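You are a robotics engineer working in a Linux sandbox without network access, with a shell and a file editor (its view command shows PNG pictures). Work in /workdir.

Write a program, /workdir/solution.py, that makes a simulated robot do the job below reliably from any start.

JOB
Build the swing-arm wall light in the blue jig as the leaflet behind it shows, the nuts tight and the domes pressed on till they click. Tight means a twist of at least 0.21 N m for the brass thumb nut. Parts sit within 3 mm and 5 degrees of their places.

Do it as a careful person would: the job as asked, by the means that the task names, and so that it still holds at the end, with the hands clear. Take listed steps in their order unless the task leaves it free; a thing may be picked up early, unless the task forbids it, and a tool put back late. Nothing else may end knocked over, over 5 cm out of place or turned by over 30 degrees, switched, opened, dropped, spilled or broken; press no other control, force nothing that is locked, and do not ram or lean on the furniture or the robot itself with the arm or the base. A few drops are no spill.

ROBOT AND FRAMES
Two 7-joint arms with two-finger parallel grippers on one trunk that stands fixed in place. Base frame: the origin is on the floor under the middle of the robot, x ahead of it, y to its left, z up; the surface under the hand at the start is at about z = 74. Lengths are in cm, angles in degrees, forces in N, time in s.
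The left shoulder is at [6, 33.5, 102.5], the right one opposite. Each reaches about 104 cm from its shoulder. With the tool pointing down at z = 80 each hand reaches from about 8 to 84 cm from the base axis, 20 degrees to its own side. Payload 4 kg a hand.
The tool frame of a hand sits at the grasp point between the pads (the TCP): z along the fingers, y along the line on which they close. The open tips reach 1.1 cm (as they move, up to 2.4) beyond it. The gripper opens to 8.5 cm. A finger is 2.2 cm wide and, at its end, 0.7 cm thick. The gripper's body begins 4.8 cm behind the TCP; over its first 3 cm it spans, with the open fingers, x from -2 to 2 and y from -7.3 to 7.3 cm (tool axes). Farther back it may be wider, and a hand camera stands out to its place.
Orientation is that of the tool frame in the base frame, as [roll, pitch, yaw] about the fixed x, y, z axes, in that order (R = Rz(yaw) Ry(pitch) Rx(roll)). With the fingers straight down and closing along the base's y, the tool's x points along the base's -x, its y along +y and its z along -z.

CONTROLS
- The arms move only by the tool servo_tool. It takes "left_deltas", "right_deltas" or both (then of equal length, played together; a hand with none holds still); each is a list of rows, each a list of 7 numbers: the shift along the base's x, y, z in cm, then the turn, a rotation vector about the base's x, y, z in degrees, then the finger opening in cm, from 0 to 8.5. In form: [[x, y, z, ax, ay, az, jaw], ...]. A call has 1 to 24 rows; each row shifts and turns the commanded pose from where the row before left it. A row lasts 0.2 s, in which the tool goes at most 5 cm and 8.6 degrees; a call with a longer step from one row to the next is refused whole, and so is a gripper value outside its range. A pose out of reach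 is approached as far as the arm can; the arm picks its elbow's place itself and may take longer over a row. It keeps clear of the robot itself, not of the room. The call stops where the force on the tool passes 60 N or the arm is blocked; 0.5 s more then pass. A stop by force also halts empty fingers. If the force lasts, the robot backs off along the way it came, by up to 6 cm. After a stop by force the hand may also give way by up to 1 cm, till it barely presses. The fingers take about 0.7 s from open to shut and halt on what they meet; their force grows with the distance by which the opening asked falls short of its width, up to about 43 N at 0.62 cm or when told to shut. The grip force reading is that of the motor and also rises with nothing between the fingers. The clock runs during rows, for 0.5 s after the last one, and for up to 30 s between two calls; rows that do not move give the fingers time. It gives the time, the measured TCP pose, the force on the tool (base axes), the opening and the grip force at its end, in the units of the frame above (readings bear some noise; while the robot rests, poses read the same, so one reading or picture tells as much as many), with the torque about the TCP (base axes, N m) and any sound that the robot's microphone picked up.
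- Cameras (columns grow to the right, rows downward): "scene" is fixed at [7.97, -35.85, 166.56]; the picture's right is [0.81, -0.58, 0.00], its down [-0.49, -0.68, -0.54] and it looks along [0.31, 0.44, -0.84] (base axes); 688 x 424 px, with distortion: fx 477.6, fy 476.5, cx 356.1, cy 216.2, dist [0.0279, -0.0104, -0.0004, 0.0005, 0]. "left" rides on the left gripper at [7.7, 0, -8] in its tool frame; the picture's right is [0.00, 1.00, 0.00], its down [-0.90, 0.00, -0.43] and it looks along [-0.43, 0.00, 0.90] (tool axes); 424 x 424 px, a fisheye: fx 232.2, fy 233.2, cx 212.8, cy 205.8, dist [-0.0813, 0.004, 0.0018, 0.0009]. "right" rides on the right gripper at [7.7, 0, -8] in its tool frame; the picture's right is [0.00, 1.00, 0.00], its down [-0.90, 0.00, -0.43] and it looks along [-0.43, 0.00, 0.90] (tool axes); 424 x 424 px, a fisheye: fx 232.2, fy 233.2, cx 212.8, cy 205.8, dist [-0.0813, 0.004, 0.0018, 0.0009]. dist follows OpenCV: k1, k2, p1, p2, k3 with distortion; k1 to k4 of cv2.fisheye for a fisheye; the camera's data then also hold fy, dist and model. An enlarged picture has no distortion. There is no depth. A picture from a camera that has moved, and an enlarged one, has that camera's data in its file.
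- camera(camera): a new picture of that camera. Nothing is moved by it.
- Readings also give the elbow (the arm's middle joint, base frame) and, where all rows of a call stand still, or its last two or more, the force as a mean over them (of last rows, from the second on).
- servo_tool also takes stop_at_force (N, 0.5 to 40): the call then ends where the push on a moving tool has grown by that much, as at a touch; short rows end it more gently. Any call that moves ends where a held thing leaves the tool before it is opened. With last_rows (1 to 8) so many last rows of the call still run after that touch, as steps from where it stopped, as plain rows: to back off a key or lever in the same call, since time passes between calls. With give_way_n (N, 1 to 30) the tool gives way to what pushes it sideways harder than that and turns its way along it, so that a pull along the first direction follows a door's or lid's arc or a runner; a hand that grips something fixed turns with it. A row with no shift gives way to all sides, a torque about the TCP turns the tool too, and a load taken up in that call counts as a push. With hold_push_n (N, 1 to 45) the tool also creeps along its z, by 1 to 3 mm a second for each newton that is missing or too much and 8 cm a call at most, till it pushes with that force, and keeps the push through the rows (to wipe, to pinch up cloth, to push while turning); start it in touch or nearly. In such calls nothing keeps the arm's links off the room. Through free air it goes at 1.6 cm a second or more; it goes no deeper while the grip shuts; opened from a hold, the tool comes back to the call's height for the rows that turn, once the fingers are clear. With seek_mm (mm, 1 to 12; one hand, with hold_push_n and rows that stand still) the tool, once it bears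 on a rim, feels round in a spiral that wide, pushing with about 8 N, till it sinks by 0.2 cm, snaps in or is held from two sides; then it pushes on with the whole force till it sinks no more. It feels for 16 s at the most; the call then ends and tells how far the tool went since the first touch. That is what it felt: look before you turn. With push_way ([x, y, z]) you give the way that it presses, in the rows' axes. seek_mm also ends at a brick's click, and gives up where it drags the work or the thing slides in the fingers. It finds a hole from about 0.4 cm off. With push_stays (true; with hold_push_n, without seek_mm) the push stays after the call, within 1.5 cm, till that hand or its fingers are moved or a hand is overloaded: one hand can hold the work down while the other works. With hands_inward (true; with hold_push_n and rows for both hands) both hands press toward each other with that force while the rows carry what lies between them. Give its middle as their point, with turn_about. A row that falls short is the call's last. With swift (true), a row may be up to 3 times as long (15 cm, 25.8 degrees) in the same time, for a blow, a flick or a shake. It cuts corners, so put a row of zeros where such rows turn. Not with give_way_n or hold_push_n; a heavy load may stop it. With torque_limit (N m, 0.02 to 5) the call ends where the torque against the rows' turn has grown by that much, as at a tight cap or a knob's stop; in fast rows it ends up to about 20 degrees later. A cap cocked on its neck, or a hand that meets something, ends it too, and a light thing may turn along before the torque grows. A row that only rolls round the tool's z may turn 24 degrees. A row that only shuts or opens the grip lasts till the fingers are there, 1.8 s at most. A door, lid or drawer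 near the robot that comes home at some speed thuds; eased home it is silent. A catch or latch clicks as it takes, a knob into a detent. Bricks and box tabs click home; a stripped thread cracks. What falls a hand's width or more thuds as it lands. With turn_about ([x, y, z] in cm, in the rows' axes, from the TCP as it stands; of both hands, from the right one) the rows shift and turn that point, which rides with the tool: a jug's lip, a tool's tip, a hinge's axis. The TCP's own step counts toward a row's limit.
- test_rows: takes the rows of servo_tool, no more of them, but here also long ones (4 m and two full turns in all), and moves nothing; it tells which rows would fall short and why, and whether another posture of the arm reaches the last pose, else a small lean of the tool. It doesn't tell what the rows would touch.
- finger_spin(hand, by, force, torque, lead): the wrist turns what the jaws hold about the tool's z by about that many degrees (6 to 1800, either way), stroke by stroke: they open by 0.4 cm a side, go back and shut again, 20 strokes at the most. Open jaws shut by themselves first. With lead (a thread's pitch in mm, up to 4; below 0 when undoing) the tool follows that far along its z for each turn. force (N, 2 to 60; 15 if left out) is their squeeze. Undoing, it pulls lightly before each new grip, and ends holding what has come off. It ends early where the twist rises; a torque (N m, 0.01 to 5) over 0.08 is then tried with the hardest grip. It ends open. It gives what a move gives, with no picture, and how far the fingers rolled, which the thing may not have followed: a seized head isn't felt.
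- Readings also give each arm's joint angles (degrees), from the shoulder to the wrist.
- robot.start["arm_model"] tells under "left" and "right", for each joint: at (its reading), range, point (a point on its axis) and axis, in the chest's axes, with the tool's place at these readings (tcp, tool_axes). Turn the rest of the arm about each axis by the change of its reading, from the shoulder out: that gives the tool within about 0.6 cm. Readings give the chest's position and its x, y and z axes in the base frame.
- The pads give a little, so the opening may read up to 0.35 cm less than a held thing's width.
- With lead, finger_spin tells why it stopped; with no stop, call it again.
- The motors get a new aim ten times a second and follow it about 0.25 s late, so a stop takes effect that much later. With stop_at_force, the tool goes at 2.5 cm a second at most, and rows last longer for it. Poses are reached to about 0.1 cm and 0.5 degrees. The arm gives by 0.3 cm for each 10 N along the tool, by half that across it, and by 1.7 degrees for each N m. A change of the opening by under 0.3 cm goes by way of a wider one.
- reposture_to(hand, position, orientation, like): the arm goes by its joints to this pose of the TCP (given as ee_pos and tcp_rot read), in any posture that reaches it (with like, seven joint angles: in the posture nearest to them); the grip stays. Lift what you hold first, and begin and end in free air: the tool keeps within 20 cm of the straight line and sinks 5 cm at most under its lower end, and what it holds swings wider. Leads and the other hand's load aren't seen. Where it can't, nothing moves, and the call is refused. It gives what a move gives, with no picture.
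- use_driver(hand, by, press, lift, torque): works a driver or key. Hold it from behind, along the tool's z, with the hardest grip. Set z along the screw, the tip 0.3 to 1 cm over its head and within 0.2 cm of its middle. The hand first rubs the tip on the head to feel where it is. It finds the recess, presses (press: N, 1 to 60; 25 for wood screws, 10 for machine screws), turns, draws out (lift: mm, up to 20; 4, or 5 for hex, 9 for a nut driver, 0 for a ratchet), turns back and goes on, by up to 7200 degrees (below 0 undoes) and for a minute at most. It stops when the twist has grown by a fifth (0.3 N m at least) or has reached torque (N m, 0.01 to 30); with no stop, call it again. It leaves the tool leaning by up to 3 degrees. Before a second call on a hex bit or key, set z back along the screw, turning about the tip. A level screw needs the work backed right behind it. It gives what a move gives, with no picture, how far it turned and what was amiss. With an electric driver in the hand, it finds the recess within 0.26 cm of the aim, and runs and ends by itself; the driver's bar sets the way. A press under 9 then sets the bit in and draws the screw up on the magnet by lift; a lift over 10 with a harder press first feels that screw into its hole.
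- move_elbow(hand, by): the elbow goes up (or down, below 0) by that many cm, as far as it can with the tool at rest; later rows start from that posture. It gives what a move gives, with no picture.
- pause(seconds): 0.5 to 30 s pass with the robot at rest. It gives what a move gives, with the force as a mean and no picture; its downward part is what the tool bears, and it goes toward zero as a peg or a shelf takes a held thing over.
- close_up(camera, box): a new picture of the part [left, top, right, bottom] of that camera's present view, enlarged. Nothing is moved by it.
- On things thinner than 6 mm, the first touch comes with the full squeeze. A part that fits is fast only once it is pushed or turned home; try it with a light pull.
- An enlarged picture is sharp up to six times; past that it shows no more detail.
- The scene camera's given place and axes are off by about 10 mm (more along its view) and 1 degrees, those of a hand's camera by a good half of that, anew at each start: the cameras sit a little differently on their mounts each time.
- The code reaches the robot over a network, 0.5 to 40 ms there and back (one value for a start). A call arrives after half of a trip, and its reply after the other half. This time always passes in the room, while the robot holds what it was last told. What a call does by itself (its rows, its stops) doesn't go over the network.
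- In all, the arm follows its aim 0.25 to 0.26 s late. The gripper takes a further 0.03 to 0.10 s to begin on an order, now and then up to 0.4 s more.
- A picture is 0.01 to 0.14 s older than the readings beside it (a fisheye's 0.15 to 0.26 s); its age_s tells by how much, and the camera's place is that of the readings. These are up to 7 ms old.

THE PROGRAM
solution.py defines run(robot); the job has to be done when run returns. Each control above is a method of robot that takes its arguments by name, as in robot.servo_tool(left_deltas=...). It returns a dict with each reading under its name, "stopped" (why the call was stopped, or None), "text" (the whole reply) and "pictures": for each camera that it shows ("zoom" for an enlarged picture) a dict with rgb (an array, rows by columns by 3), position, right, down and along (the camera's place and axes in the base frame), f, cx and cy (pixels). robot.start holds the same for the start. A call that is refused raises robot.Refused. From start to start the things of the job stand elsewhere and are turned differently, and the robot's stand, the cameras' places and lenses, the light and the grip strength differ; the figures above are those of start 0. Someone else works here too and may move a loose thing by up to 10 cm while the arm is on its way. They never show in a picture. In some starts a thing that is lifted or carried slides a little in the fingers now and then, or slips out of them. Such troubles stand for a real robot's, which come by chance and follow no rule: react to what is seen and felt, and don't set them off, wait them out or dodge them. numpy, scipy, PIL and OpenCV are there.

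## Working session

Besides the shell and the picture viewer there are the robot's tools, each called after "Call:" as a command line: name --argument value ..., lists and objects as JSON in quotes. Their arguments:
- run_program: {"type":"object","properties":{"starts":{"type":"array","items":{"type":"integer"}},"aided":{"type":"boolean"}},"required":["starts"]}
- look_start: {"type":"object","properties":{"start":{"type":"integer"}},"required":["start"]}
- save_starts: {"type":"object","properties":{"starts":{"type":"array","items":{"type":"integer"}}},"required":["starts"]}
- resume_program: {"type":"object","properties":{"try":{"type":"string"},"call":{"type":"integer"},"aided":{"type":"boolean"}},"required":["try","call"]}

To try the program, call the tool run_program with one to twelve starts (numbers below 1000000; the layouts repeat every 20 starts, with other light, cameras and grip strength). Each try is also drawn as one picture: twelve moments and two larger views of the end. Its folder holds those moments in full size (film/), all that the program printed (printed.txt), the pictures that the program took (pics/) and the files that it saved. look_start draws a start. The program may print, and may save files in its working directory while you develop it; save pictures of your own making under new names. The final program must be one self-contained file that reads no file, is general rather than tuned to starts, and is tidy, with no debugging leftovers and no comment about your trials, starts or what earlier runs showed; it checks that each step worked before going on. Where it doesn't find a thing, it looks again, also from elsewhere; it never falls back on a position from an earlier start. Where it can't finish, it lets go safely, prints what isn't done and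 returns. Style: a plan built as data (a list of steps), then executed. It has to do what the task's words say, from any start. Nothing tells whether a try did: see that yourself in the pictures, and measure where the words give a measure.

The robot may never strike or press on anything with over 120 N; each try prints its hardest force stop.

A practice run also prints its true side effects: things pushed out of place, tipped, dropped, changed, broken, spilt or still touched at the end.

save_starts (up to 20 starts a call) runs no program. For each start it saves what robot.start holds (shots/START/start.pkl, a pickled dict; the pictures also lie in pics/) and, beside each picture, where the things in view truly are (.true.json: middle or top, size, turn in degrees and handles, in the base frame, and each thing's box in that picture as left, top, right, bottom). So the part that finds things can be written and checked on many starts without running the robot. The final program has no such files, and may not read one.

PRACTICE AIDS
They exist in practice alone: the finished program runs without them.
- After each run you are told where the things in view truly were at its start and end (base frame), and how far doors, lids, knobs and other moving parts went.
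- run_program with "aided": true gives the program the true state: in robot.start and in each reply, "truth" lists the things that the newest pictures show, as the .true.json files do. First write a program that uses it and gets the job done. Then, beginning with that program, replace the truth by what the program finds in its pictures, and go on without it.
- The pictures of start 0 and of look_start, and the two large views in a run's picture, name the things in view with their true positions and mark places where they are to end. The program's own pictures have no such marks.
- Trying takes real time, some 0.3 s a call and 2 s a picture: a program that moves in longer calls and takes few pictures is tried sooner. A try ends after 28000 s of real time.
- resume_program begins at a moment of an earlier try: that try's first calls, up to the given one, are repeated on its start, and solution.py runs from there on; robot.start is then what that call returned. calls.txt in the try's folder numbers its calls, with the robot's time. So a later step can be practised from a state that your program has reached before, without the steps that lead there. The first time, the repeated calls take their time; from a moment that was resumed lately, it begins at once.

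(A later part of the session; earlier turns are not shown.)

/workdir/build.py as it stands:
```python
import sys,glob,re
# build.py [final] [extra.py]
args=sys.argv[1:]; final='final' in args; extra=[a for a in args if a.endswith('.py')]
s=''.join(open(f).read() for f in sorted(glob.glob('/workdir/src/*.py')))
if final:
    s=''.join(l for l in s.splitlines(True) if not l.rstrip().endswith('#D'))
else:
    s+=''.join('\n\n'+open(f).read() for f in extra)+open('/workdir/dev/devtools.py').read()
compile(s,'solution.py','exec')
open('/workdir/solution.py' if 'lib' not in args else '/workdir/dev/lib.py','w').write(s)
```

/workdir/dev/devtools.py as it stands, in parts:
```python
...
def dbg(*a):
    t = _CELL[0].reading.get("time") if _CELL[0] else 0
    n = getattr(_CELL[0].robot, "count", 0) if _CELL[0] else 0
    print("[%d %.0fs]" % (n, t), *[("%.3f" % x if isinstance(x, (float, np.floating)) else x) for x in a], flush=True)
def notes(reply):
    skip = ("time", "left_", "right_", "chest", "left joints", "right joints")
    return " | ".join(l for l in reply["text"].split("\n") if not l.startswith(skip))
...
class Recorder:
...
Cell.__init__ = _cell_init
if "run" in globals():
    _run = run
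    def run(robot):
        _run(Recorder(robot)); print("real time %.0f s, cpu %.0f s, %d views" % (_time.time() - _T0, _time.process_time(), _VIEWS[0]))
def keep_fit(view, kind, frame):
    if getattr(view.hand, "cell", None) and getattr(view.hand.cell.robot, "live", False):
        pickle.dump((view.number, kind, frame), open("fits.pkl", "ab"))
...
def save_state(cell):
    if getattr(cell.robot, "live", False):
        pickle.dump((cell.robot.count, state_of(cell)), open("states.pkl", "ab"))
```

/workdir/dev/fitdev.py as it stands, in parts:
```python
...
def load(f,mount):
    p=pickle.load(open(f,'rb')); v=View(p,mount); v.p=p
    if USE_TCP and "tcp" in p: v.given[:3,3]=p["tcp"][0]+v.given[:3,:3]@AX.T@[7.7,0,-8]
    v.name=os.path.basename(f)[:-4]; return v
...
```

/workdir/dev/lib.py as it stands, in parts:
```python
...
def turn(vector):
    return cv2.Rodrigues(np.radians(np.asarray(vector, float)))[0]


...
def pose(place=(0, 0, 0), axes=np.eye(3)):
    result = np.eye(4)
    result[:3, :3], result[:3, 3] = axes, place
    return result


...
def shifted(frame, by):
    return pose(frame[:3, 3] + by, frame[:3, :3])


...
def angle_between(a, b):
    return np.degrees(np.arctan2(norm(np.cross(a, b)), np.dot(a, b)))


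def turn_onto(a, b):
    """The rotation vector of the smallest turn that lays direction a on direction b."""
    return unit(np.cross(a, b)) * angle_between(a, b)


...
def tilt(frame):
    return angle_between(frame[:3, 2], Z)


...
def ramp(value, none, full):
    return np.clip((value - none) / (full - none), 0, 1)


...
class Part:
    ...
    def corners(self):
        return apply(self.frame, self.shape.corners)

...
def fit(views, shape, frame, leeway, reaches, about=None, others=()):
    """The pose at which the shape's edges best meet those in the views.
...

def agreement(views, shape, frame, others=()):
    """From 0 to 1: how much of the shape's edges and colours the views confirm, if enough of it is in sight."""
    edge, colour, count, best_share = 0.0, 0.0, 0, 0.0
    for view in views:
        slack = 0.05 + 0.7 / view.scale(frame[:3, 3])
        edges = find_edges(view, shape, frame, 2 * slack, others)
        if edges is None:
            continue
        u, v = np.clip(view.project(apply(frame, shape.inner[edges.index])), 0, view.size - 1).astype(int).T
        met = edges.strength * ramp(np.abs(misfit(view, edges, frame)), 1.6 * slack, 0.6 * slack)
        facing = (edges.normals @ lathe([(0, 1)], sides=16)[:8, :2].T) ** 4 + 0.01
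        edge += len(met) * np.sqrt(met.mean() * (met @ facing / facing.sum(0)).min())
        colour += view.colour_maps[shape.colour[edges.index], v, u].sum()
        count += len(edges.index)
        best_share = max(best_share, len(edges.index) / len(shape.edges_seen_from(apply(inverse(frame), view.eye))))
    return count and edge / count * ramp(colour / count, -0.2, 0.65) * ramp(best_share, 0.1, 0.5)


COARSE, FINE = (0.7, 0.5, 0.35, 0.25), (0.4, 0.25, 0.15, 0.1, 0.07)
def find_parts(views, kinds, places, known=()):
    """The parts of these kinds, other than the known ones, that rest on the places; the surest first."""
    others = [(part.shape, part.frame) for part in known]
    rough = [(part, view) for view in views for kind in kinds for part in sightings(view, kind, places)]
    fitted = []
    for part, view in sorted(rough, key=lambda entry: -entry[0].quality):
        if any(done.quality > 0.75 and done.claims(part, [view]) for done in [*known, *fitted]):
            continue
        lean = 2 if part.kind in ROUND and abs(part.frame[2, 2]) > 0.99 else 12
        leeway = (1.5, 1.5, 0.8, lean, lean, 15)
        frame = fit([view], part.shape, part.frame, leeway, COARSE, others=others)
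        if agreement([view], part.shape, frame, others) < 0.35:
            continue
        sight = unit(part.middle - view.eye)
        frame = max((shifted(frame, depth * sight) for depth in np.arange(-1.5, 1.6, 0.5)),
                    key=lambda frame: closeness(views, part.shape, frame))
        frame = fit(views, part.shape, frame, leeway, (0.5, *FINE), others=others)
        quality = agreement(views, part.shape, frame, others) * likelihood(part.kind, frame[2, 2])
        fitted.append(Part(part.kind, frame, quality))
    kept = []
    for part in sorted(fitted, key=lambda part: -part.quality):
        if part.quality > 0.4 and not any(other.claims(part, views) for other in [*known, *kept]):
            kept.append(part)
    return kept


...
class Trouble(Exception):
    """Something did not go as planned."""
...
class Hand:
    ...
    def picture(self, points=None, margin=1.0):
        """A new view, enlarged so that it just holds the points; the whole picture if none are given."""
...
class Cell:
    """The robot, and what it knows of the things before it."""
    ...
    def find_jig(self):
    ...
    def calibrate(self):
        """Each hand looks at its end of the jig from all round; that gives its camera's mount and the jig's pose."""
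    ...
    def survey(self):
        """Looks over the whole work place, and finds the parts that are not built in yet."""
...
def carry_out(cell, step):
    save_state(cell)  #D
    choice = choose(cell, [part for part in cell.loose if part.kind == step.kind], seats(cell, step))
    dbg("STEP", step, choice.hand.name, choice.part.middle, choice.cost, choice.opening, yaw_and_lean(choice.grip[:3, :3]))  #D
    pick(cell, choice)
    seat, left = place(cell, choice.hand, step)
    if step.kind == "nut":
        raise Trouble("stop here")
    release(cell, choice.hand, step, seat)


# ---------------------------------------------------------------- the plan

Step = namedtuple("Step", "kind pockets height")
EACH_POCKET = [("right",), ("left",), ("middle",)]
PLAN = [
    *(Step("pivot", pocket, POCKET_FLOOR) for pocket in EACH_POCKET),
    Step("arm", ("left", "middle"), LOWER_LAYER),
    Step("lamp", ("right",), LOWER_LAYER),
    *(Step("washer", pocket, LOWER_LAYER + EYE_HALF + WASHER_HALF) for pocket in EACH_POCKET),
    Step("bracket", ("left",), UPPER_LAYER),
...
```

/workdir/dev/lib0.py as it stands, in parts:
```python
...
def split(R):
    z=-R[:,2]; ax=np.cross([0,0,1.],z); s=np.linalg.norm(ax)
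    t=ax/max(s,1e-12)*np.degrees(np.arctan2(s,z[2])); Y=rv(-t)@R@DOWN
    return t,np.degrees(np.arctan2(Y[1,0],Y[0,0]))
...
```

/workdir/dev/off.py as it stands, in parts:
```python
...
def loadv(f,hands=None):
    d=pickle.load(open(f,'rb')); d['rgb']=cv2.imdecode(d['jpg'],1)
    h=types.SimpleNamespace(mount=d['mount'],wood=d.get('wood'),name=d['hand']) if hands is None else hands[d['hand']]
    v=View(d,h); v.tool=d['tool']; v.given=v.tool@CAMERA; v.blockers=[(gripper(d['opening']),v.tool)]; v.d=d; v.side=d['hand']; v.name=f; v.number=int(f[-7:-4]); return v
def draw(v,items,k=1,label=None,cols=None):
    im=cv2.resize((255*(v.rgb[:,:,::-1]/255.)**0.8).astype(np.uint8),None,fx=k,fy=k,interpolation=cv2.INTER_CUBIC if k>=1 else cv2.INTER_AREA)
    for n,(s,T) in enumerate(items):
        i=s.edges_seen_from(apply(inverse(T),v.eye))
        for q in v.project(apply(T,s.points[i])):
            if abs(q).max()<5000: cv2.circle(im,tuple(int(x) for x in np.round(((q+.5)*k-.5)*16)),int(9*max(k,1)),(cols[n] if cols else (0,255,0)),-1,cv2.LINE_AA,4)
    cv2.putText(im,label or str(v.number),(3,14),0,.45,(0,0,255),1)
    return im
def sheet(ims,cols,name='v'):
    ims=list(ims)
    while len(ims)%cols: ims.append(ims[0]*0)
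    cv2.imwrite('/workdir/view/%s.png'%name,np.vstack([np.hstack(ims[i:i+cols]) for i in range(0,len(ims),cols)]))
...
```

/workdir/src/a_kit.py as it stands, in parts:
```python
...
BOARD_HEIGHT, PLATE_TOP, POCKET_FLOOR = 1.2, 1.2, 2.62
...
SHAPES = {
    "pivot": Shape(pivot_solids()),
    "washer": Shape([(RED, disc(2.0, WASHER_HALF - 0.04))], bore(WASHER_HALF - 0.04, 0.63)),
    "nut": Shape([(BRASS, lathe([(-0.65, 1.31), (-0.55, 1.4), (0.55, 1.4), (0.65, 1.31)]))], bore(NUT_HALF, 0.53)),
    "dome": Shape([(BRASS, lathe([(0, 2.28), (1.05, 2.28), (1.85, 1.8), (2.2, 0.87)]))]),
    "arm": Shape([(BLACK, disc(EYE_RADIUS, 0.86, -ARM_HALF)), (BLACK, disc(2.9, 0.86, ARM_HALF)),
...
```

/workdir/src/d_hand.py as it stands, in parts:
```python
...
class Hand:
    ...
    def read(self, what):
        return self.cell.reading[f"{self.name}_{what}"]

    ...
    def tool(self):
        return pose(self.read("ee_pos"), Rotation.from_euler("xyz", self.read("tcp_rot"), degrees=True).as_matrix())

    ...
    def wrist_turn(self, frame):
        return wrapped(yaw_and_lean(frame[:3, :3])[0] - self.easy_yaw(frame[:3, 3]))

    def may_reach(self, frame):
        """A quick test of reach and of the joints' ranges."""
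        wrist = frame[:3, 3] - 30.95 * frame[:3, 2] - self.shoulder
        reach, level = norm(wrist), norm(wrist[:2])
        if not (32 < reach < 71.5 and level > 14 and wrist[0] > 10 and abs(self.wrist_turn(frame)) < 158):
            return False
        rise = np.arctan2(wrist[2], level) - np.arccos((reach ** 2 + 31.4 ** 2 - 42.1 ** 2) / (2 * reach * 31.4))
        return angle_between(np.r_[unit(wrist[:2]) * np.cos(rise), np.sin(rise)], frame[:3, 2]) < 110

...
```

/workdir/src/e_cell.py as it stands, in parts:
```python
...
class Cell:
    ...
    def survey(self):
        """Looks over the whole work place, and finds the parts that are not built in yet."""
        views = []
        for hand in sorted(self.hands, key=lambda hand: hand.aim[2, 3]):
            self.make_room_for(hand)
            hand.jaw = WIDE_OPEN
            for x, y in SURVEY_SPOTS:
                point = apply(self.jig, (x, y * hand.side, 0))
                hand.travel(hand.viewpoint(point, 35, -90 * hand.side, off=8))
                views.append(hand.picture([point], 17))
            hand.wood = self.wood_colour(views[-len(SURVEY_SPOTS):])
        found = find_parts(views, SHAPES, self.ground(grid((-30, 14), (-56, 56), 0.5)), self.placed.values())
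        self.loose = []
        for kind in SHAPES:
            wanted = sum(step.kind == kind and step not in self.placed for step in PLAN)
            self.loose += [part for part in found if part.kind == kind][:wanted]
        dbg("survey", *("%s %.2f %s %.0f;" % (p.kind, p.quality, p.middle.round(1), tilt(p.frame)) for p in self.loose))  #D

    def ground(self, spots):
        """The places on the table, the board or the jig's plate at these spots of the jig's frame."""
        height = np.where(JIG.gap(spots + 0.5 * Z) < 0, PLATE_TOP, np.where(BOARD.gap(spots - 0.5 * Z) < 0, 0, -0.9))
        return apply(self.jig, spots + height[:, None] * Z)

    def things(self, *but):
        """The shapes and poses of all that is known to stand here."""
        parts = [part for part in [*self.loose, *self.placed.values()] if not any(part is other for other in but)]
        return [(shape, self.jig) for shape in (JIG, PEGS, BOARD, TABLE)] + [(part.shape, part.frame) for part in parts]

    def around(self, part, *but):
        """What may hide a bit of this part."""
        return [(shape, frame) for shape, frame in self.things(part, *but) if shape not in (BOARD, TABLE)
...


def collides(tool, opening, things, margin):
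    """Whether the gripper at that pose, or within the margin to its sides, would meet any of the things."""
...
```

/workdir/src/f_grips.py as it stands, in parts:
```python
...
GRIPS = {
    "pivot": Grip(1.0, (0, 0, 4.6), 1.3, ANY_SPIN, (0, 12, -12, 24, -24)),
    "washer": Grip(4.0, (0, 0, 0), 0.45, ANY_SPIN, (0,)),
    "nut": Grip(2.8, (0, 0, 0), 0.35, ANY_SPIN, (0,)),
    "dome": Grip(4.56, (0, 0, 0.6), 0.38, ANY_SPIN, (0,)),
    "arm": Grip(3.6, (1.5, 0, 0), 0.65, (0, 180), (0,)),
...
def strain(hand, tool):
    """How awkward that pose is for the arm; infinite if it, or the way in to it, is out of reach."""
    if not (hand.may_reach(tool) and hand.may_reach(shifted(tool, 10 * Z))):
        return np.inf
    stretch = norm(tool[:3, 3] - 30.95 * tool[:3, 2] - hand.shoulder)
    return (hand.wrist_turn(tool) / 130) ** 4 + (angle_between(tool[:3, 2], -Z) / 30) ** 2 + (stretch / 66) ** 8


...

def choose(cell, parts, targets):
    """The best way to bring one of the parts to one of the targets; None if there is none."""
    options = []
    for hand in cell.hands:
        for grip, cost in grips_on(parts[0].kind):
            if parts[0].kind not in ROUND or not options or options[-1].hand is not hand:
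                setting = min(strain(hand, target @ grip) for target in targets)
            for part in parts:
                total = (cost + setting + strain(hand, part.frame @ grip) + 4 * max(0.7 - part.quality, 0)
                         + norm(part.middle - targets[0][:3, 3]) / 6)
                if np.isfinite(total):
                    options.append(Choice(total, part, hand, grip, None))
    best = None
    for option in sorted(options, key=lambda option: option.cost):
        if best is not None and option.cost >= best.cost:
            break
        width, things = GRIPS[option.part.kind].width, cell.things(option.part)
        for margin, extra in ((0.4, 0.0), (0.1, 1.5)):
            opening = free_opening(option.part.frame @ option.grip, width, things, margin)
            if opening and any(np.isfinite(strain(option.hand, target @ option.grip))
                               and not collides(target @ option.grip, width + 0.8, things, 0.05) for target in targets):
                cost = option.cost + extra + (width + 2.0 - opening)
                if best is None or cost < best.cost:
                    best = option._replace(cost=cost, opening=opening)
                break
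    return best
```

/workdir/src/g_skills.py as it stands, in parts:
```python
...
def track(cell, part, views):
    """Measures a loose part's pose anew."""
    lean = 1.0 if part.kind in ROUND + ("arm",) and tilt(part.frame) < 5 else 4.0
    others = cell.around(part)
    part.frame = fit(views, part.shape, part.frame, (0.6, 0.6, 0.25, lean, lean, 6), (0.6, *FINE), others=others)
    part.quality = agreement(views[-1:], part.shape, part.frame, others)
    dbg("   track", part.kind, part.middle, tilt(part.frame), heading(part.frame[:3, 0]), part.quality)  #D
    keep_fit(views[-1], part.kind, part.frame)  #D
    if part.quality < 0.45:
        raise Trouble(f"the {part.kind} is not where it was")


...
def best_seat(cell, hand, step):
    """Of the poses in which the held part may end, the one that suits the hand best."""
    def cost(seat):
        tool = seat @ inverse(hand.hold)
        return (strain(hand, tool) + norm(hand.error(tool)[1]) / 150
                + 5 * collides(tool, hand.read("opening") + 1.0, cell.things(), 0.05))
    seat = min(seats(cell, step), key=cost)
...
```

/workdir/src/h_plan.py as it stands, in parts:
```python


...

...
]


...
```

Call:
run_program --starts '[0]' --aided true

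```text
start 0: the program ran to its end; ended at 4 s after 97 calls; force stops 0; side effects: none; picture: runs/011_start0/film.png
truly, at the start (base frame, cm): short twin-rod arm middle [50.3, 36.0, 76.1], turned -180.0 degrees; short twin-rod arm middle [50.3, -17.0, 76.1], turned -180.0 degrees; black wall bracket middle [57.6, 49.4, 76.5], turned 150.0 degrees; black lamp head middle [47.5, -28.5, 77.0], turned 143.0 degrees; flat-sided brass pivot middle [43.4, 42.3, 78.3], turned -7.0 degrees; red friction washer middle [37.0, 28.0, 76.6], turned -90.0 degrees; flat-sided brass pivot middle [43.7, 20.7, 78.3], turned -90.0 degrees; red friction washer middle [37.0, 20.7, 76.6], turned -90.0 degrees; flat-sided brass pivot middle [43.7, 13.4, 78.3], turned -90.0 degrees; red friction washer middle [37.0, 13.4, 76.6], turned -90.0 degrees; brass thumb nut middle [34.9, 7.1, 75.8], turned 77.0 degrees; brass dome middle [43.5, 5.6, 76.3], turned -90.0 degrees; brass thumb nut middle [36.7, -1.7, 75.8], turned -90.0 degrees; brass dome middle [43.5, -1.7, 76.3], turned -90.0 degrees; brass thumb nut middle [36.7, -9.0, 75.8], turned -90.0 degrees; brass dome middle [43.5, -9.0, 76.3], turned -90.0 degrees
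truly, at the end (base frame, cm): short twin-rod arm middle [50.3, 36.0, 76.1], turned -180.0 degrees; short twin-rod arm middle [50.3, -17.0, 76.1], turned -180.0 degrees; black wall bracket middle [57.6, 49.4, 76.5], turned 150.0 degrees; black lamp head middle [47.5, -28.5, 77.0], turned 143.0 degrees; flat-sided brass pivot middle [43.4, 42.3, 78.3], turned -7.0 degrees; red friction washer middle [37.0, 28.0, 76.6], turned -90.0 degrees; flat-sided brass pivot middle [43.7, 20.7, 78.3], turned -90.0 degrees; red friction washer middle [37.0, 20.7, 76.6], turned -90.0 degrees; flat-sided brass pivot middle [43.7, 13.4, 78.3], turned -90.0 degrees; red friction washer middle [37.0, 13.4, 76.6], turned -90.0 degrees; brass thumb nut middle [34.9, 7.1, 75.8], turned 77.0 degrees; brass dome middle [43.5, 5.6, 76.3], turned -90.0 degrees; brass thumb nut middle [36.7, -1.7, 75.8], turned -90.0 degrees; brass dome middle [43.5, -1.7, 76.3], turned -90.0 degrees; brass thumb nut middle [36.7, -9.0, 75.8], turned -90.0 degrees; brass dome middle [43.5, -9.0, 76.3], turned -90.0 degrees
[[-175.0, 175.0], [-126.0, 126.0], [-175.0, 175.0], [2.0, 145.0], [-175.0, 175.0], [-117.0, 117.0], [-175.0, 175.0]]
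z 78
14  ox30 ox23 Xx17 Xx12 Xx10 Xx12 Xx16 Xx22
18  ox31 ox25 Xx19 Xx15 Xx13 Xx15 Xx19 ox24
22  oo33 ox27 Xx22 Xx18 Xx17 Xx18 Xx21 ox26
26  oo35 ox30 ox25 Xx22 Xx21 Xx22 ox24 ox29
30  oo37 oo32 ox28 ox25 ox24 ox25 ox28 oo32
34  oo40 oo35 oo32 ox29 ox28 ox29 ox31 oo35
z 88
14  ox33 ox28 ox23 Xx19 Xx18 Xx19 Xx22 ox27
18  oo35 ox29 ox25 Xx21 Xx20 Xx21 ox24 ox28
22  oo36 ox31 ox27 ox24 Xx22 ox23 ox26 ox30
26  oo38 oo33 ox29 ox26 ox25 ox26 ox29 oo33
30  oo40 oo36 oo32 ox30 ox29 ox29 oo32 oo35
34  oo43 oo38 oo35 oo33 oo32 oo33 oo35 oo38
left hand would fall short: row 1 (row 1: joint 4 at its end (1 is at the shoulder); short by 1.0 cm and 2.0 degrees; no clear posture reaches the last pose from here; it does with the tool turned by [-14.0, 4.0, 0.0] degrees about the base axes)
real time 24 s, cpu 1 s, 0 views
```

```bash
cd /workdir; python3 - <<'E'
s=open('src/d_hand.py').read()
s=s.replace("32 < reach < 71.5 and level > 14 and wrist[0] > 10","26 < reach < 71.5 and level > 14 and wrist[0] > 8")
open('src/d_hand.py','w').write(s)
s=open('src/f_grips.py').read()
s=s.replace('''    return (hand.wrist_turn(tool) / 130) ** 4 + (angle_between(tool[:3, 2], -Z) / 30) ** 2 + (stretch / 66) ** 8
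''','''    return ((hand.wrist_turn(tool) / 130) ** 4 + (angle_between(tool[:3, 2], -Z) / 30) ** 2
            + (stretch / 66) ** 8 + (28 / stretch) ** 8)
''')
s=s.replace('''not collides(target @ option.grip, width + 0.8, things, 0.05) for target in targets):''','''not cramped(target @ option.grip, width, things) for target in targets):''')
s=s.replace('''def choose(''','''def cramped(tool, width, things):
    """Whether the fingers would have no room to let go there."""
    return collides(shifted(tool, 0.35 * Z), width + 0.8, things, 0.05)


def choose(''')
open('src/f_grips.py','w').write(s)
s=open('src/g_skills.py').read()
s=s.replace('''5 * collides(tool, hand.read("opening") + 1.0, cell.things(), 0.05))''','''5 * cramped(tool, GRIPS[step.kind].width, things))''')
s=s.replace('''    def cost(seat):''','''    things = cell.things()

    def cost(seat):''')
s=s.replace('''    part.frame = fit(views, part.shape, part.frame, (0.6, 0.6, 0.25, lean, lean, 6), (0.6, *FINE), others=others)
''','''    part.frame = fit(views, part.shape, part.frame, (0.6, 0.6, 0.4, lean, lean, 6), (0.6, *FINE), others=others)
    dbg("   free", part.kind, part.middle, tilt(part.frame))  #D
    cell.level(part, views)
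''')
open('src/g_skills.py','w').write(s)
s=open('src/e_cell.py').read()
s=s.replace('''[:wanted]
''','''[:wanted]
        for part in self.loose:
            self.level(part, views)
''')
s=s.replace('''    def ground(''','''    def level(self, part, views):
        """A part that seems to lie flat on the table, the board, the plate or a peg is taken to do just that."""
        frame = pose(part.frame[:3, 3], turn(turn_onto(part.frame[:3, 2], Z)) @ part.frame[:3, :3])
        height = frame[2, 3] + part.shape.corners[:, 2].min() - self.jig[2, 3]
        error = min((height - level for level in (-BOARD_HEIGHT, 0, PLATE_TOP)), key=abs)
        if part.kind not in ("lamp", "bracket") and tilt(part.frame) < (2 if part.kind == "arm" else 6) and abs(error) < 0.6:
            part.frame = fit(views, part.shape, shifted(frame, -error * Z), (0.6, 0.6, 0.005, 0.02, 0.02, 6), FINE,
                             others=self.around(part))

    def ground(''')
open('src/e_cell.py','w').write(s)
E
python3 build.py
```

```text
(no output)
```

Call:
run_program --starts '[0,3]' --aided true

```text
start 0: the program ran to its end; ended at 216 s after 161 calls; force stops 0; side effects: sw head is still touched; picture: runs/012_start0/film.png
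truly, at the start (base frame, cm): short twin-rod arm middle [50.3, 36.0, 76.1], turned -180.0 degrees; short twin-rod arm middle [50.3, -17.0, 76.1], turned -180.0 degrees; black wall bracket middle [57.6, 49.4, 76.5], turned 150.0 degrees; black lamp head middle [47.5, -28.5, 77.0], turned 143.0 degrees; flat-sided brass pivot middle [43.4, 42.3, 78.3], turned -7.0 degrees; red friction washer middle [37.0, 28.0, 76.6], turned -90.0 degrees; flat-sided brass pivot middle [43.7, 20.7, 78.3], turned -90.0 degrees; red friction washer middle [37.0, 20.7, 76.6], turned -90.0 degrees; flat-sided brass pivot middle [43.7, 13.4, 78.3], turned -90.0 degrees; red friction washer middle [37.0, 13.4, 76.6], turned -90.0 degrees; brass thumb nut middle [34.9, 7.1, 75.8], turned 77.0 degrees; brass dome middle [43.5, 5.6, 76.3], turned -90.0 degrees; brass thumb nut middle [36.7, -1.7, 75.8], turned -90.0 degrees; brass dome middle [43.5, -1.7, 76.3], turned -90.0 degrees; brass thumb nut middle [36.7, -9.0, 75.8], turned -90.0 degrees; brass dome middle [43.5, -9.0, 76.3], turned -90.0 degrees
truly, at the end (base frame, cm): short twin-rod arm middle [55.6, 17.9, 79.4], turned 114.0 degrees; short twin-rod arm middle [50.3, -17.0, 76.1], turned 180.0 degrees; black wall bracket middle [57.6, 49.4, 76.5], turned 150.0 degrees; black lamp head middle [56.2, -8.1, 88.5], turned -91.0 degrees; flat-sided brass pivot middle [59.4, 9.6, 81.0], turned -90.0 degrees; red friction washer middle [37.0, 28.0, 76.6], turned -90.0 degrees; flat-sided brass pivot middle [51.5, 26.8, 81.0], turned -91.0 degrees; red friction washer middle [37.0, 20.7, 76.6], turned -90.0 degrees; flat-sided brass pivot middle [51.6, -7.8, 81.0], turned -90.0 degrees; red friction washer middle [37.0, 13.4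, 76.6], turned -90.0 degrees; brass thumb nut middle [34.9, 7.1, 75.8], turned 76.0 degrees; brass dome middle [43.5, 5.6, 76.3], turned -90.0 degrees; brass thumb nut middle [36.7, -1.7, 75.8], turned -90.0 degrees; brass dome middle [43.5, -1.7, 76.3], turned -90.0 degrees; brass thumb nut middle [36.7, -9.0, 75.8], turned -90.0 degrees; brass dome middle [43.5, -9.0, 76.3], turned -90.0 degrees
  78.47] 0.193
[108 146s]    track pivot [43.37 42.27 78.39] 0.002 84.282 0.938
[109 147s]    settled 0 [-0.09  0.04  0.05] [ 0.14 -0.02 -0.32]
[111 152s]    gripped pivot 0.960 42.800 [-0.03  0.02 -0.03] [ 0.14 -0.02 -0.32] [-0.9, 0.4, 0.4]
[115 158s]    held pivot moved [ 0.02 -0.   -0.08] [-0.13  0.25  0.32] 0.942
[118 160s]    settled 2 [-0.06  0.    0.03] [ 0.13 -0.06 -0.45]
[119 162s]    short: left [-0.04 -0.03 -0.36] [ 0.31 -0.14 -0.48] [35.5, 49.5, 23.7, 72.3, -20.1, 62.5, 34.0] stopped in row 8 (left hand): the force on the tool changed by as much as was asked; the commanded pose now lies on the row's line, as far along as th
[119 162s]    lowered pivot left 0.132 [-0.1  -0.02] [-0.1, -0.7, 0.0]
[123 165s]    placed Step(kind='pivot', pockets=('middle',), height=2.62) [-0.01  0.05  0.  ] [-0.02 -0.01  0.23] 0.853
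[123 165s] STEP Step(kind='arm', pockets=('left', 'middle'), height=4.12) left [50.31 35.95 76.14] 3.420 5.600 (np.float64(180.0), array([ 0., -0.,  0.]))
[126 168s]    free arm [50.32 36.03 76.08] 0.331
[126 168s]    track arm [50.31 36.03 76.14] 0.000 -0.010 0.954
[129 170s]    free arm [50.32 36.02 76.08] 0.315
[129 170s]    track arm [50.3  36.03 76.14] 0.000 -0.000 0.953
[131 172s]    settled 1 [-0.02  0.04  0.04] [-0.   0.   0.2]
[133 176s]    gripped arm 3.610 42.600 [ 0.   -0.15 -0.1 ] [0.1 0.  0.2] [-0.5, 0.4, 0.2]
[137 181s]    held arm moved [ 0.01 -0.03  0.02] [0.64 0.37 0.22] 0.895
[137 181s]    pivot left [0.1  0.05 0.  ] 0.631
[137 181s]    pivot middle [0. 0. 0.] 0
[139 183s]    settled 1 [ 0.01  0.06 -0.06] [-0.22 -0.06  0.24]
[141 189s]    lowered arm left 0.017 [0.01 0.03] [-0.8, 0.1, 3.7]
[145 192s]    placed Step(kind='arm', pockets=('left', 'middle'), height=4.12) [-0.05  0.01 -0.03] [-0.05  0.01 -0.24] 0.889
[145 192s] STEP Step(kind='lamp', pockets=('right',), height=4.12) right [ 47.49 -28.51  77.08] 6.328 6.600 (np.float64(-40.0), array([-6.43, -7.66,  0.  ]))
[149 200s]    free lamp [ 47.47 -28.48  77.09] 27.349
[149 200s]    track lamp [ 47.47 -28.48  77.09] 27.349 -126.343 0.796
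[152 202s]    free lamp [ 47.46 -28.49  77.06] 27.065
[152 202s]    track lamp [ 47.46 -28.49  77.06] 27.065 -126.357 0.867
[155 205s]    settled 2 [0.01 0.09 0.02] [ 0.09 -0.06  0.07]
[157 209s]    gripped lamp 4.550 41.900 [ 0.01  0.14 -0.06] [ 0.09 -0.06  0.07] [-0.2, -0.5, 0.3]
[161 216s]    held lamp moved [-0.03  0.02  0.05] [-0.32  0.54  0.66] 0.313
the lamp cannot be made out in the fingers
real time 283 s, cpu 24 s, 37 views

start 3: the program ran to its end; ended at 97 s after 63 calls; force stops 0; side effects: none; picture: runs/012_start3/film.png
truly, at the start (base frame, cm): short twin-rod arm middle [55.3, 21.0, 76.1], turned -180.0 degrees; short twin-rod arm middle [55.3, -32.0, 76.1], turned -180.0 degrees; black wall bracket middle [58.2, 33.2, 77.1], turned 72.0 degrees; black lamp head middle [58.0, -51.1, 76.4], turned -18.0 degrees; flat-sided brass pivot middle [39.2, 22.2, 78.3], turned -68.0 degrees; red friction washer middle [42.0, 13.0, 76.6], turned -90.0 degrees; flat-sided brass pivot middle [48.4, 34.1, 78.3], turned -92.0 degrees; red friction washer middle [42.0, 5.7, 76.6], turned -90.0 degrees; flat-sided brass pivot middle [48.7, -1.6, 78.3], turned -90.0 degrees; red friction washer middle [42.0, -1.6, 76.6], turned -90.0 degrees; brass thumb nut middle [40.0, -9.7, 75.8], turned 33.0 degrees; brass dome middle [48.5, -9.4, 76.3], turned -90.0 degrees; brass thumb nut middle [41.7, -16.7, 75.8], turned -90.0 degrees; brass dome middle [48.5, -16.7, 76.3], turned -90.0 degrees; brass thumb nut middle [41.7, -24.0, 75.8], turned -90.0 degrees; brass dome middle [48.5, -24.0, 76.3], turned -90.0 degrees
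truly, at the end (base frame, cm): short twin-rod arm middle [55.3, 21.0, 76.1], turned -180.0 degrees; short twin-rod arm middle [55.3, -32.0, 76.1], turned -180.0 degrees; black wall bracket middle [58.2, 33.2, 77.1], turned 72.0 degrees; black lamp head middle [58.0, -51.1, 76.4], turned -18.0 degrees; flat-sided brass pivot middle [39.2, 22.2, 78.3], turned -68.0 degrees; red friction washer middle [42.0, 13.0, 76.6], turned -90.0 degrees; flat-sided brass pivot middle [48.4, 34.1, 78.3], turned -92.0 degrees; red friction washer middle [42.0, 5.7, 76.6], turned -90.0 degrees; flat-sided brass pivot middle [47.8, 3.6, 78.3], turned -93.0 degrees; red friction washer middle [42.0, -1.6, 76.6], turned -90.0 degrees; brass thumb nut middle [40.0, -9.7, 75.8], turned 33.0 degrees; brass dome middle [48.5, -9.4, 76.3], turned -90.0 degrees; brass thumb nut middle [41.7, -16.7, 75.8], turned -90.0 degrees; brass dome middle [48.5, -16.7, 76.3], turned -90.0 degrees; brass thumb nut middle [41.7, -24.0, 75.8], turned -90.0 degrees; brass dome middle [48.5, -24.0, 76.3], turned -90.0 degrees
[32 46s] jig [61.49 -5.45 75.26] 0.020 [-0.38  0.37  0.05  0.02  0.22  0.13] [-0.13 -0.35 -0.16  0.16  0.21 -0.3 ] [0.53 0.51 0.48 0.48 0.52 0.49 0.36 0.45 0.68 0.62]
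[57 74s] survey pivot 0.88 [48.7 -1.6 78.4] 0; pivot 0.84 [48.4 34.1 78.4] 0; pivot 0.81 [39.2 22.2 78.4] 0; washer 0.91 [42.   5.7 76.6] 0; washer 0.85 [42.  -1.6 76.6] 0; washer 0.82 [42.  13.  76.6] 0; nut 0.92 [ 41.7 -16.6  75.9] 0; nut 0.91 [ 41.7 -24.   75.9] 0; nut 0.85 [40.  -9.7 75.9] 0; dome 0.78 [ 48.5 -23.9  76.4] 0; dome 0.77 [ 48.5 -16.7  76.4] 0; dome 0.76 [48.5 -9.4 76.4] 0; arm 0.96 [55.3 21.1 76.1] 0; arm 0.94 [ 55.3 -32.   76.1] 0; lamp 0.90 [ 57.9 -51.1  76.4] 13; bracket 0.85 [58.2 33.2 77.2] 11;
[57 74s] STEP Step(kind='pivot', pockets=('right',), height=2.62) right [48.71 -1.58 78.38] 4.155 3.000 (np.float64(-149.99999999999997), array([ 0., -0.,  0.]))
[60 95s]    free pivot [48.72 -1.58 78.43] 0.121
[60 95s]    track pivot [48.7  -1.59 78.38] 0.000 0.439 0.903
[63 97s]    free pivot [48.72 -1.58 78.43] 0.117
[63 97s]    track pivot [48.7  -1.59 78.38] 0.000 0.435 0.000
the pivot is not where it was
real time 111 s, cpu 21 s, 20 views
```

```bash
cd /workdir; cat > dev/vf.py <<'E'
exec(open('/workdir/dev/off.py').read())
# vf.py run cols k numbers...   (numbers may be a-b); G: draw gripper too
run_=glob.glob('runs/'+sys.argv[1]+'*')[0] if not sys.argv[1].startswith('runs') else sys.argv[1]
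nums=[]; G='G' in sys.argv; N='N' in sys.argv
for a in sys.argv[4:]:
    if a in 'GN': continue
    a=[int(x) for x in a.split('-')]; nums+=range(a[0],a[-1]+1)
F=[]
try:
    f=open(run_+'/fits.pkl','rb')
    while 1: F.append(pickle.load(f))
except (EOFError,FileNotFoundError): pass
ims=[]
for n in nums:
    v=loadv(run_+'/v/%03d.pkl'%n); it=[(SHAPES[k],T) for m,k,T in F if m==n and not N]; cols=[(0,255,0)]*len(it)
    if G: it+=v.blockers; cols+=[(255,0,255)]
    ims.append(draw(v,it,float(sys.argv[3]),label='%d c%d'%(n,v.d['call']),cols=cols))
sheet(ims,int(sys.argv[2]))
E
python3 dev/vf.py 012_start0 4 1.1 19-22 33-34 36-37 G; grep -v settled runs/012_start0/printed.txt | sed -n 3,24p | cut -c1-200
```

```text
[57 74s] STEP Step(kind='pivot', pockets=('right',), height=2.62) left [43.69 13.39 78.39] 4.474 3.000 (np.float64(150.0), array([ 0., -0.,  0.]))
[60 95s]    free pivot [43.69 13.38 78.45] 0.263
[60 95s]    track pivot [43.66 13.39 78.39] 0.001 0.680 0.868
[63 97s]    free pivot [43.7  13.37 78.52] 0.184
[63 97s]    track pivot [43.65 13.4  78.39] 0.001 0.325 0.928
[67 104s]    gripped pivot 0.970 43.100 [ 0.04 -0.11  0.14] [ 0.26 -0.15  0.33] [-0.3, -0.5, 1.0]
[71 109s]    held pivot moved [-0.01 -0.   -0.03] [-0.19  0.39 -0.16] 0.931
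[74 113s]    short: left [-0.12  0.06 -0.41] [ 0.26 -0.06  0.06] [54.1, 53.3, 27.4, 65.5, -24.0, 66.8, 3.6] stopped in row 8 (left hand): the force on the tool changed by as much as was asked; the com
[74 113s]    lowered pivot left 0.115 [-0.06  0.02] [-0.6, -0.3, 1.0]
[78 116s]    placed Step(kind='pivot', pockets=('right',), height=2.62) [-0.02  0.    0.  ] [-0.01 -0.01 -0.55] 0.852
[78 116s] STEP Step(kind='pivot', pockets=('left',), height=2.62) left [43.7  20.68 78.39] 1.800 3.000 (np.float64(165.0), array([ 0., -0.,  0.]))
[81 119s]    free pivot [43.67 20.68 78.43] 0.230
[81 119s]    track pivot [43.66 20.68 78.39] 0.001 0.468 0.950
[84 121s]    free pivot [43.67 20.69 78.42] 0.241
[84 121s]    track pivot [43.66 20.69 78.39] 0.002 0.379 0.974
[89 128s]    gripped pivot 0.970 43.000 [-0.05  0.01  0.1 ] [ 0.05 -0.22 -0.02] [0.7, -0.1, -0.4]
[93 132s]    held pivot moved [ 0.04 -0.   -0.06] [-0.19  0.18 -0.03] 0.948
[98 138s]    short: left [ 0.11  0.02 -0.39] [-0.44  0.03  0.11] [28.7, 37.5, 31.9, 101.3, -25.1, 48.8, 29.9] stopped in row 8 (left hand): the force on the tool changed by as much as was asked; the c
[98 138s]    lowered pivot left 0.161 [-0.08 -0.03] [-1.0, 0.6, 0.1]
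[102 141s]    placed Step(kind='pivot', pockets=('left',), height=2.62) [-0.03  0.07  0.  ] [-0.01 -0.01 -0.02] 0.835
[102 141s] STEP Step(kind='pivot', pockets=('middle',), height=2.62) left [43.39 42.28 78.39] 6.629 3.000 (np.float64(135.0), array([ 0., -0.,  0.]))
[105 144s]    free pivot [43.39 42.3  78.47] 0.234
```

View /workdir/view/v.png

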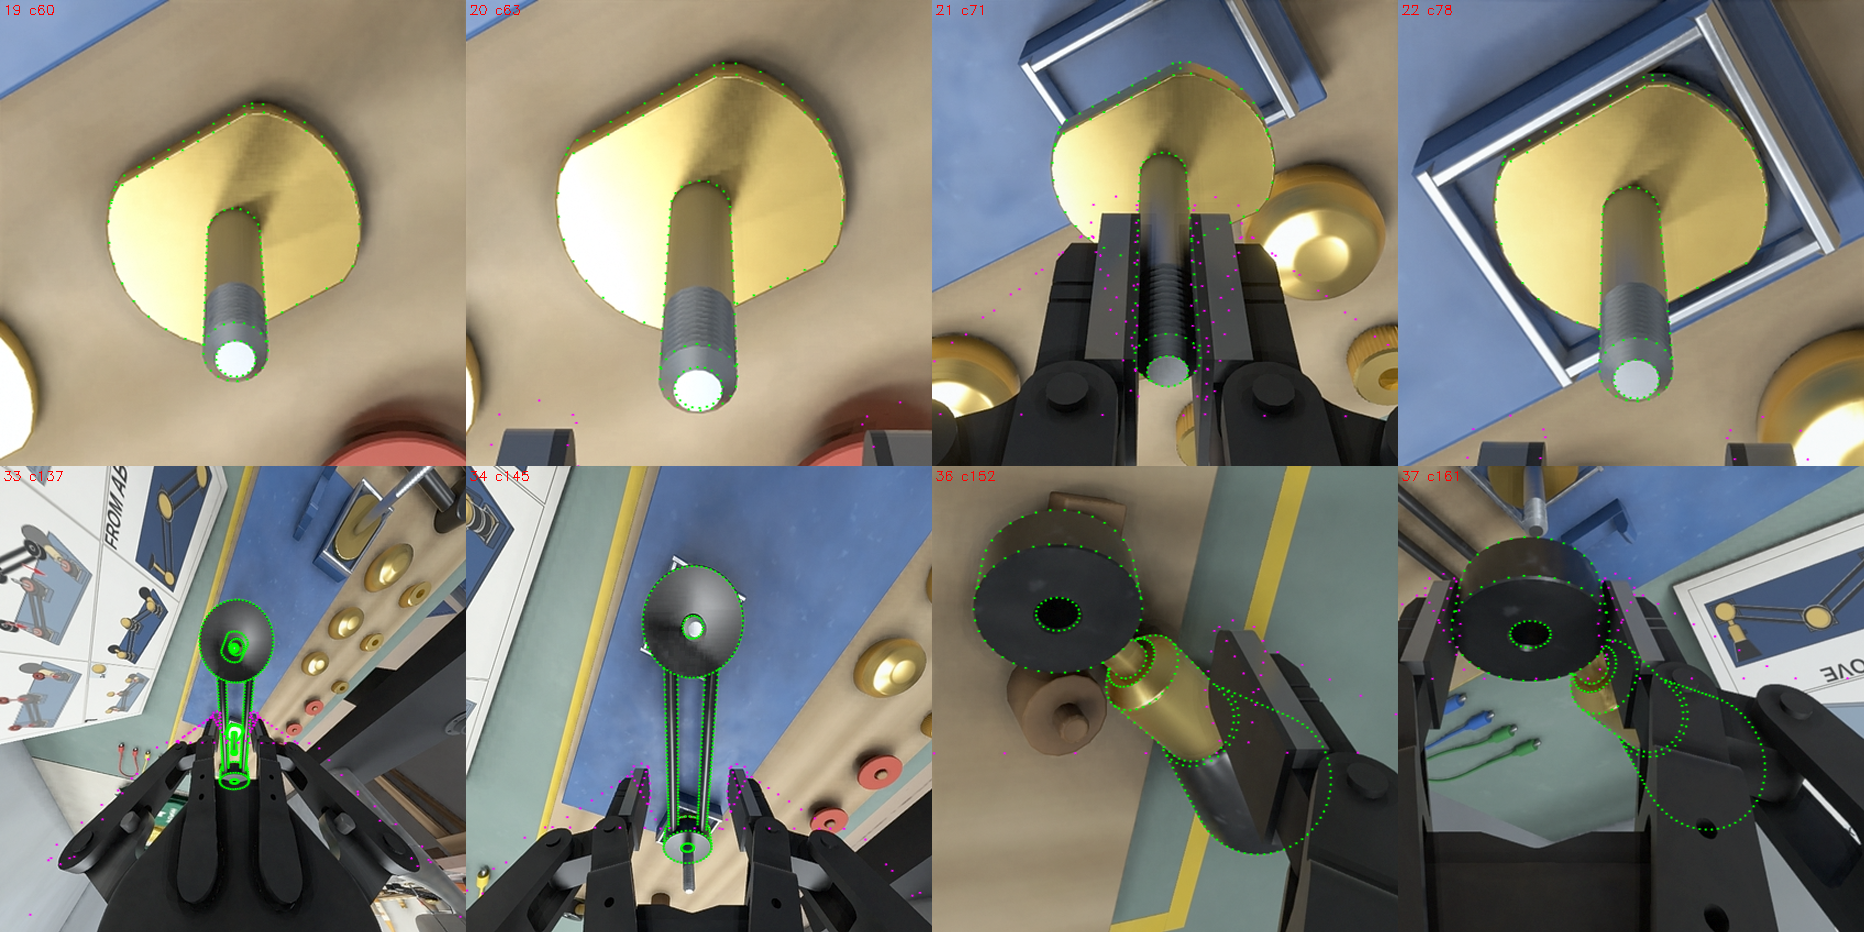

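```bash
cd /workdir; python3 - <<'E'
s=open('src/c_finder.py').read()
s=s.replace("def agreement(views, shape, frame, others=()):","def agreement(views, shape, frame, others=(), share=0.15):")
s=s.replace("ramp(best_share, 0.1, 0.5)","ramp(best_share, share / 5, share)")
s=s.replace("agreement([view], part.shape, frame, others) < 0.35","agreement([view], part.shape, frame, others, 0.5) < 0.35").replace("quality = agreement(views, part.shape, frame, others) * likelihood","quality = agreement(views, part.shape, frame, others, 0.5) * likelihood")
open('src/c_finder.py','w').write(s)
s=open('src/h_plan.py').read()
a=s.index("def run(")
s=s[:a]+'''def work(cell):
    try:
        for step in PLAN:
            if step not in cell.placed:
                carry_out(cell, step)
    except Trouble as why:
        print(why)
    save_state(cell)  #D


def run(robot):
    cell = Cell(robot)
    cell.find_jig()
    cell.calibrate()
    cell.survey()
    work(cell)
'''
open('src/h_plan.py','w').write(s)
s=open('dev/devtools.py').read()
a=s.index('if "run" in globals():'); b=s.index("def keep_fit")
tail=s[a:b]; s=s[:a]+s[b:]
s+='''def restore(robot, st):
    cell = Cell.__new__(Cell); _CELL[0] = cell
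    cell.robot, cell.reading = robot, dict(robot.start)
    P = lambda p: p and Part(p[0], np.array(p[1]), p[2])
    cell.jig = np.array(st["jig"]); cell.loose = [P(p) for p in st["loose"]]; cell.placed = {Step(*s): P(p) for s, p in st["placed"]}
    cell.hands = []
    for d, name, side in zip(st["hands"], ("left", "right"), (1, -1)):
        h = Hand.__new__(Hand); h.cell, h.name, h.side = cell, name, side
        for k in ("mount", "wood", "aim", "shoulder"): setattr(h, k, np.array(d[k]))
        h.jaw, h.load, h.hold = d["jaw"], P(d["load"]), d["hold"] and np.array(d["hold"])
        h.lens = dict(d["lens"], rgb=np.zeros((424, 424, 3), np.uint8)); cell.hands.append(h)
    if "time" not in cell.reading: cell.reading = robot.real.pause(seconds=0.5); robot.count += 1
    for k, v in st.get("extra", {}).items(): setattr(cell, k, v)
    return cell
if "run" in globals():
    _run = run
    def run(robot):
        rec = Recorder(robot)
        if "RESUME" in globals():
            rec.count = RESUME[0]; _VIEWS[0] = 500
            globals().get("resumed", work)(restore(rec, RESUME[1]))
        else:
            _run(rec)
        print("real time %.0f s, cpu %.0f s, %d views" % (_time.time() - _T0, _time.process_time(), _VIEWS[0]))
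'''
open('dev/devtools.py','w').write(s)
open('build.py','w').write('''import sys,glob,re,pickle
import numpy as np
# build.py [final|lib] [extra.py] [RUN:CALL]
args=sys.argv[1:]; final='final' in args; extra=[a for a in args if a.endswith('.py')]
s=''.join(open(f).read() for f in sorted(glob.glob('/workdir/src/*.py')))
if final:
    s=''.join(l for l in s.splitlines(True) if not l.rstrip().endswith('#D'))
else:
    s+=''.join('\\n\\n'+open(f).read() for f in extra)
    for a in args:
        if ':' in a:
            run,call=a.split(':'); f=open(glob.glob('/workdir/runs/'+run+'*')[0]+'/states.pkl','rb'); S={}
            try:
                while 1: c,st=pickle.load(f); S[c]=st
            except EOFError: pass
            print('states',[(c,len(st['placed'])) for c,st in S.items()])
            np.set_printoptions(precision=10)
            s+='\\nfrom numpy import array\\nRESUME = '+repr((int(call),S[int(call)]))+'\\n'
    s+=open('/workdir/dev/devtools.py').read()
compile(s,'solution.py','exec')
open('/workdir/solution.py' if 'lib' not in args else '/workdir/dev/lib.py','w').write(s)
''')
s=open('src/g_skills.py').read()
s=s.replace('''    if step.kind == "nut":
        raise Trouble("stop here")
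''','''    if step.kind == "nut":
        save_state(cell)  #D
        hand = choice.hand
        for _ in range(4):
            r = cell.call("finger_spin", hand=hand.name, by=1440, torque=0.3, lead=1.5)
            dbg("spin", hand.tool[:3, 3] - seat[:3, 3], hand.read("opening"), hand.read("force"), notes(r))
            hand.aim = hand.tool
            hand.picture([seat[:3, 3]], 3)
        raise Trouble("stop here")
''')
open('src/g_skills.py','w').write(s)
E
python3 build.py 012_start0:145; tail -3 runs/012_start0/calls.txt | cut -c1-200
```

```text
states [(57, 0), (78, 1), (102, 2), (123, 3), (145, 4), (161, 4)]
159 214.8 s servo_tool
160 215.9 s pause
161 215.9 s close_up
```

Call:
resume_program --try "012_start0" --call 145 --aided true

```text
start 0: the program ran to its end; ended at 572 s after 160 calls; force stops 0; side effects: none; picture: runs/013_start0/film.png
truly, at the start (base frame, cm): short twin-rod arm middle [50.3, 36.0, 76.1], turned -180.0 degrees; short twin-rod arm middle [50.3, -17.0, 76.1], turned -180.0 degrees; black wall bracket middle [57.6, 49.4, 76.5], turned 150.0 degrees; black lamp head middle [47.5, -28.5, 77.0], turned 143.0 degrees; flat-sided brass pivot middle [43.4, 42.3, 78.3], turned -7.0 degrees; red friction washer middle [37.0, 28.0, 76.6], turned -90.0 degrees; flat-sided brass pivot middle [43.7, 20.7, 78.3], turned -90.0 degrees; red friction washer middle [37.0, 20.7, 76.6], turned -90.0 degrees; flat-sided brass pivot middle [43.7, 13.4, 78.3], turned -90.0 degrees; red friction washer middle [37.0, 13.4, 76.6], turned -90.0 degrees; brass thumb nut middle [34.9, 7.1, 75.8], turned 77.0 degrees; brass dome middle [43.5, 5.6, 76.3], turned -90.0 degrees; brass thumb nut middle [36.7, -1.7, 75.8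], turned -90.0 degrees; brass dome middle [43.5, -1.7, 76.3], turned -90.0 degrees; brass thumb nut middle [36.7, -9.0, 75.8], turned -90.0 degrees; brass dome middle [43.5, -9.0, 76.3], turned -90.0 degrees
truly, at the end (base frame, cm): short twin-rod arm middle [55.7, 17.8, 79.4], turned 114.0 degrees; short twin-rod arm middle [55.5, 1.2, 81.6], turned -115.0 degrees; black wall bracket middle [54.8, 26.7, 81.6], turned -91.0 degrees; black lamp head middle [56.3, -7.6, 79.4], turned -90.0 degrees; flat-sided brass pivot middle [59.4, 9.5, 81.0], turned -90.0 degrees; red friction washer middle [51.6, 26.8, 80.5], turned -91.0 degrees; flat-sided brass pivot middle [51.6, 26.8, 81.0], turned -90.0 degrees; red friction washer middle [59.4, 9.6, 80.5], turned -92.0 degrees; flat-sided brass pivot middle [51.5, -7.6, 81.0], turned -92.0 degrees; red friction washer middle [51.4, -7.6, 80.5], turned -87.0 degrees; brass thumb nut middle [34.9, 7.1, 75.8], turned 76.0 degrees; brass dome middle [43.5, 5.6, 76.3], turned -90.0 degrees; brass thumb nut middle [36.7, -1.7, 75.8], turned -90.0 degrees; brass dome middle [43.5, -1.7, 76.3], turned -90.0 degrees; brass thumb nut middle [51.5, -7.6, 83.1], turned -112.0 degrees; brass dome middle [43.5, -9.0, 76.3], turned -90.0 degrees
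17.    76.14] 4.000 5.600 (np.float64(180.0), array([ 0., -0.,  0.]))
[256 339s]    free arm [ 50.32 -16.98  76.18] 0.140
[256 339s]    track arm [ 50.33 -16.98  76.14] 0.000 -0.097 0.941
[259 342s]    free arm [ 50.32 -16.98  76.13] 0.166
[259 342s]    track arm [ 50.31 -16.98  76.14] 0.000 -0.006 0.943
[262 345s]    settled 2 [ 0.04 -0.08 -0.01] [-0.    0.1  -0.21]
[264 349s]    gripped arm 3.600 42.400 [ 0.01 -0.02 -0.14] [-0.    0.    0.29] [-0.1, 0.3, -0.4]
[268 354s]    held arm moved [ 0.   -0.02 -0.07] [-0.44 -0.51  0.26] 0.877
[268 354s]    pivot right [ 0.03  0.03 -0.  ] 0.104
[268 354s]    pivot middle [0. 0. 0.] 0
[270 356s]    settled 1 [ 0.02 -0.01  0.05] [-0.11  0.21  0.24]
[271 360s]    lowered arm left 0.095 [ 0.07 -0.11] [1.0, -0.9, 2.4]
[275 364s]    placed Step(kind='arm', pockets=('right', 'middle'), height=6.32) [-0.04  0.06 -0.02] [ 0.    0.01 -0.44] 0.921
[275 364s] STEP Step(kind='nut', pockets=('right',), height=7.870000000000001) right [36.69 -8.99 75.93] 3.050 4.800 (np.float64(-135.0), array([ 0., -0.,  0.]))
[278 366s]    free nut [36.71 -9.03 75.93] 0.035
[278 366s]    track nut [36.71 -9.03 75.93] 0.000 0.829 0.894
[281 369s]    free nut [36.71 -9.03 75.89] 0.070
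[281 369s]    track nut [36.72 -9.02 75.93] 0.000 0.618 0.886
[284 371s]    settled 2 [0.07 0.   0.04] [-0.28 -0.   -0.18]
[286 375s]    gripped nut 2.790 42.400 [ 0.07 -0.08  0.03] [ 0.14  0.28 -0.18] [-0.6, -0.3, 0.3]
[290 379s]    held nut moved [-0.04  0.03 -0.04] [ 0.32  0.04 -0.06] 0.875
[290 379s]    pivot right [-0.02 -0.04  0.  ] 0.883
[292 381s]    settled 1 [ 0.06 -0.04 -0.06] [ 0.17  0.09 -0.15]
[293 383s]    short: right [ 0.08  0.1  -1.17] [-0.19  0.29  0.09] [33.9, 38.7, 7.7, 86.9, -5.2, 54.5, 20.3] stopped in row 7 (right hand): the force on the tool changed by as much as was asked; the commanded pose now lies on the row's line, as far along as t
[293 383s]    lowered nut left 0.996 [-0.   -0.04] [-0.2, -0.8, 0.5]
[294 446s] spin [-0.21  0.28  2.89] 4.160 [-0.3, 0.5, -0.6] fingers rolled: 940.0 | strokes: 6
[297 518s] spin [0.01 0.25 2.71] 4.160 [-0.2, 1.1, 0.5] fingers rolled: 900.0 | strokes: 6
[300 559s] spin [-0.08  0.17  2.62] 4.160 [-0.7, 0.0, 0.0] fingers rolled: 321.0 | strokes: 4 | stopped: the twist at the wrist rose to the torque asked for
[303 571s] spin [-0.07  0.22  2.63] 4.160 [-0.1, -0.4, 0.0] fingers rolled: 1.0 | strokes: 2 | stopped: the twist at the wrist rose to the torque asked for
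stop here
real time 1025 s, cpu 5 s, 531 views
```

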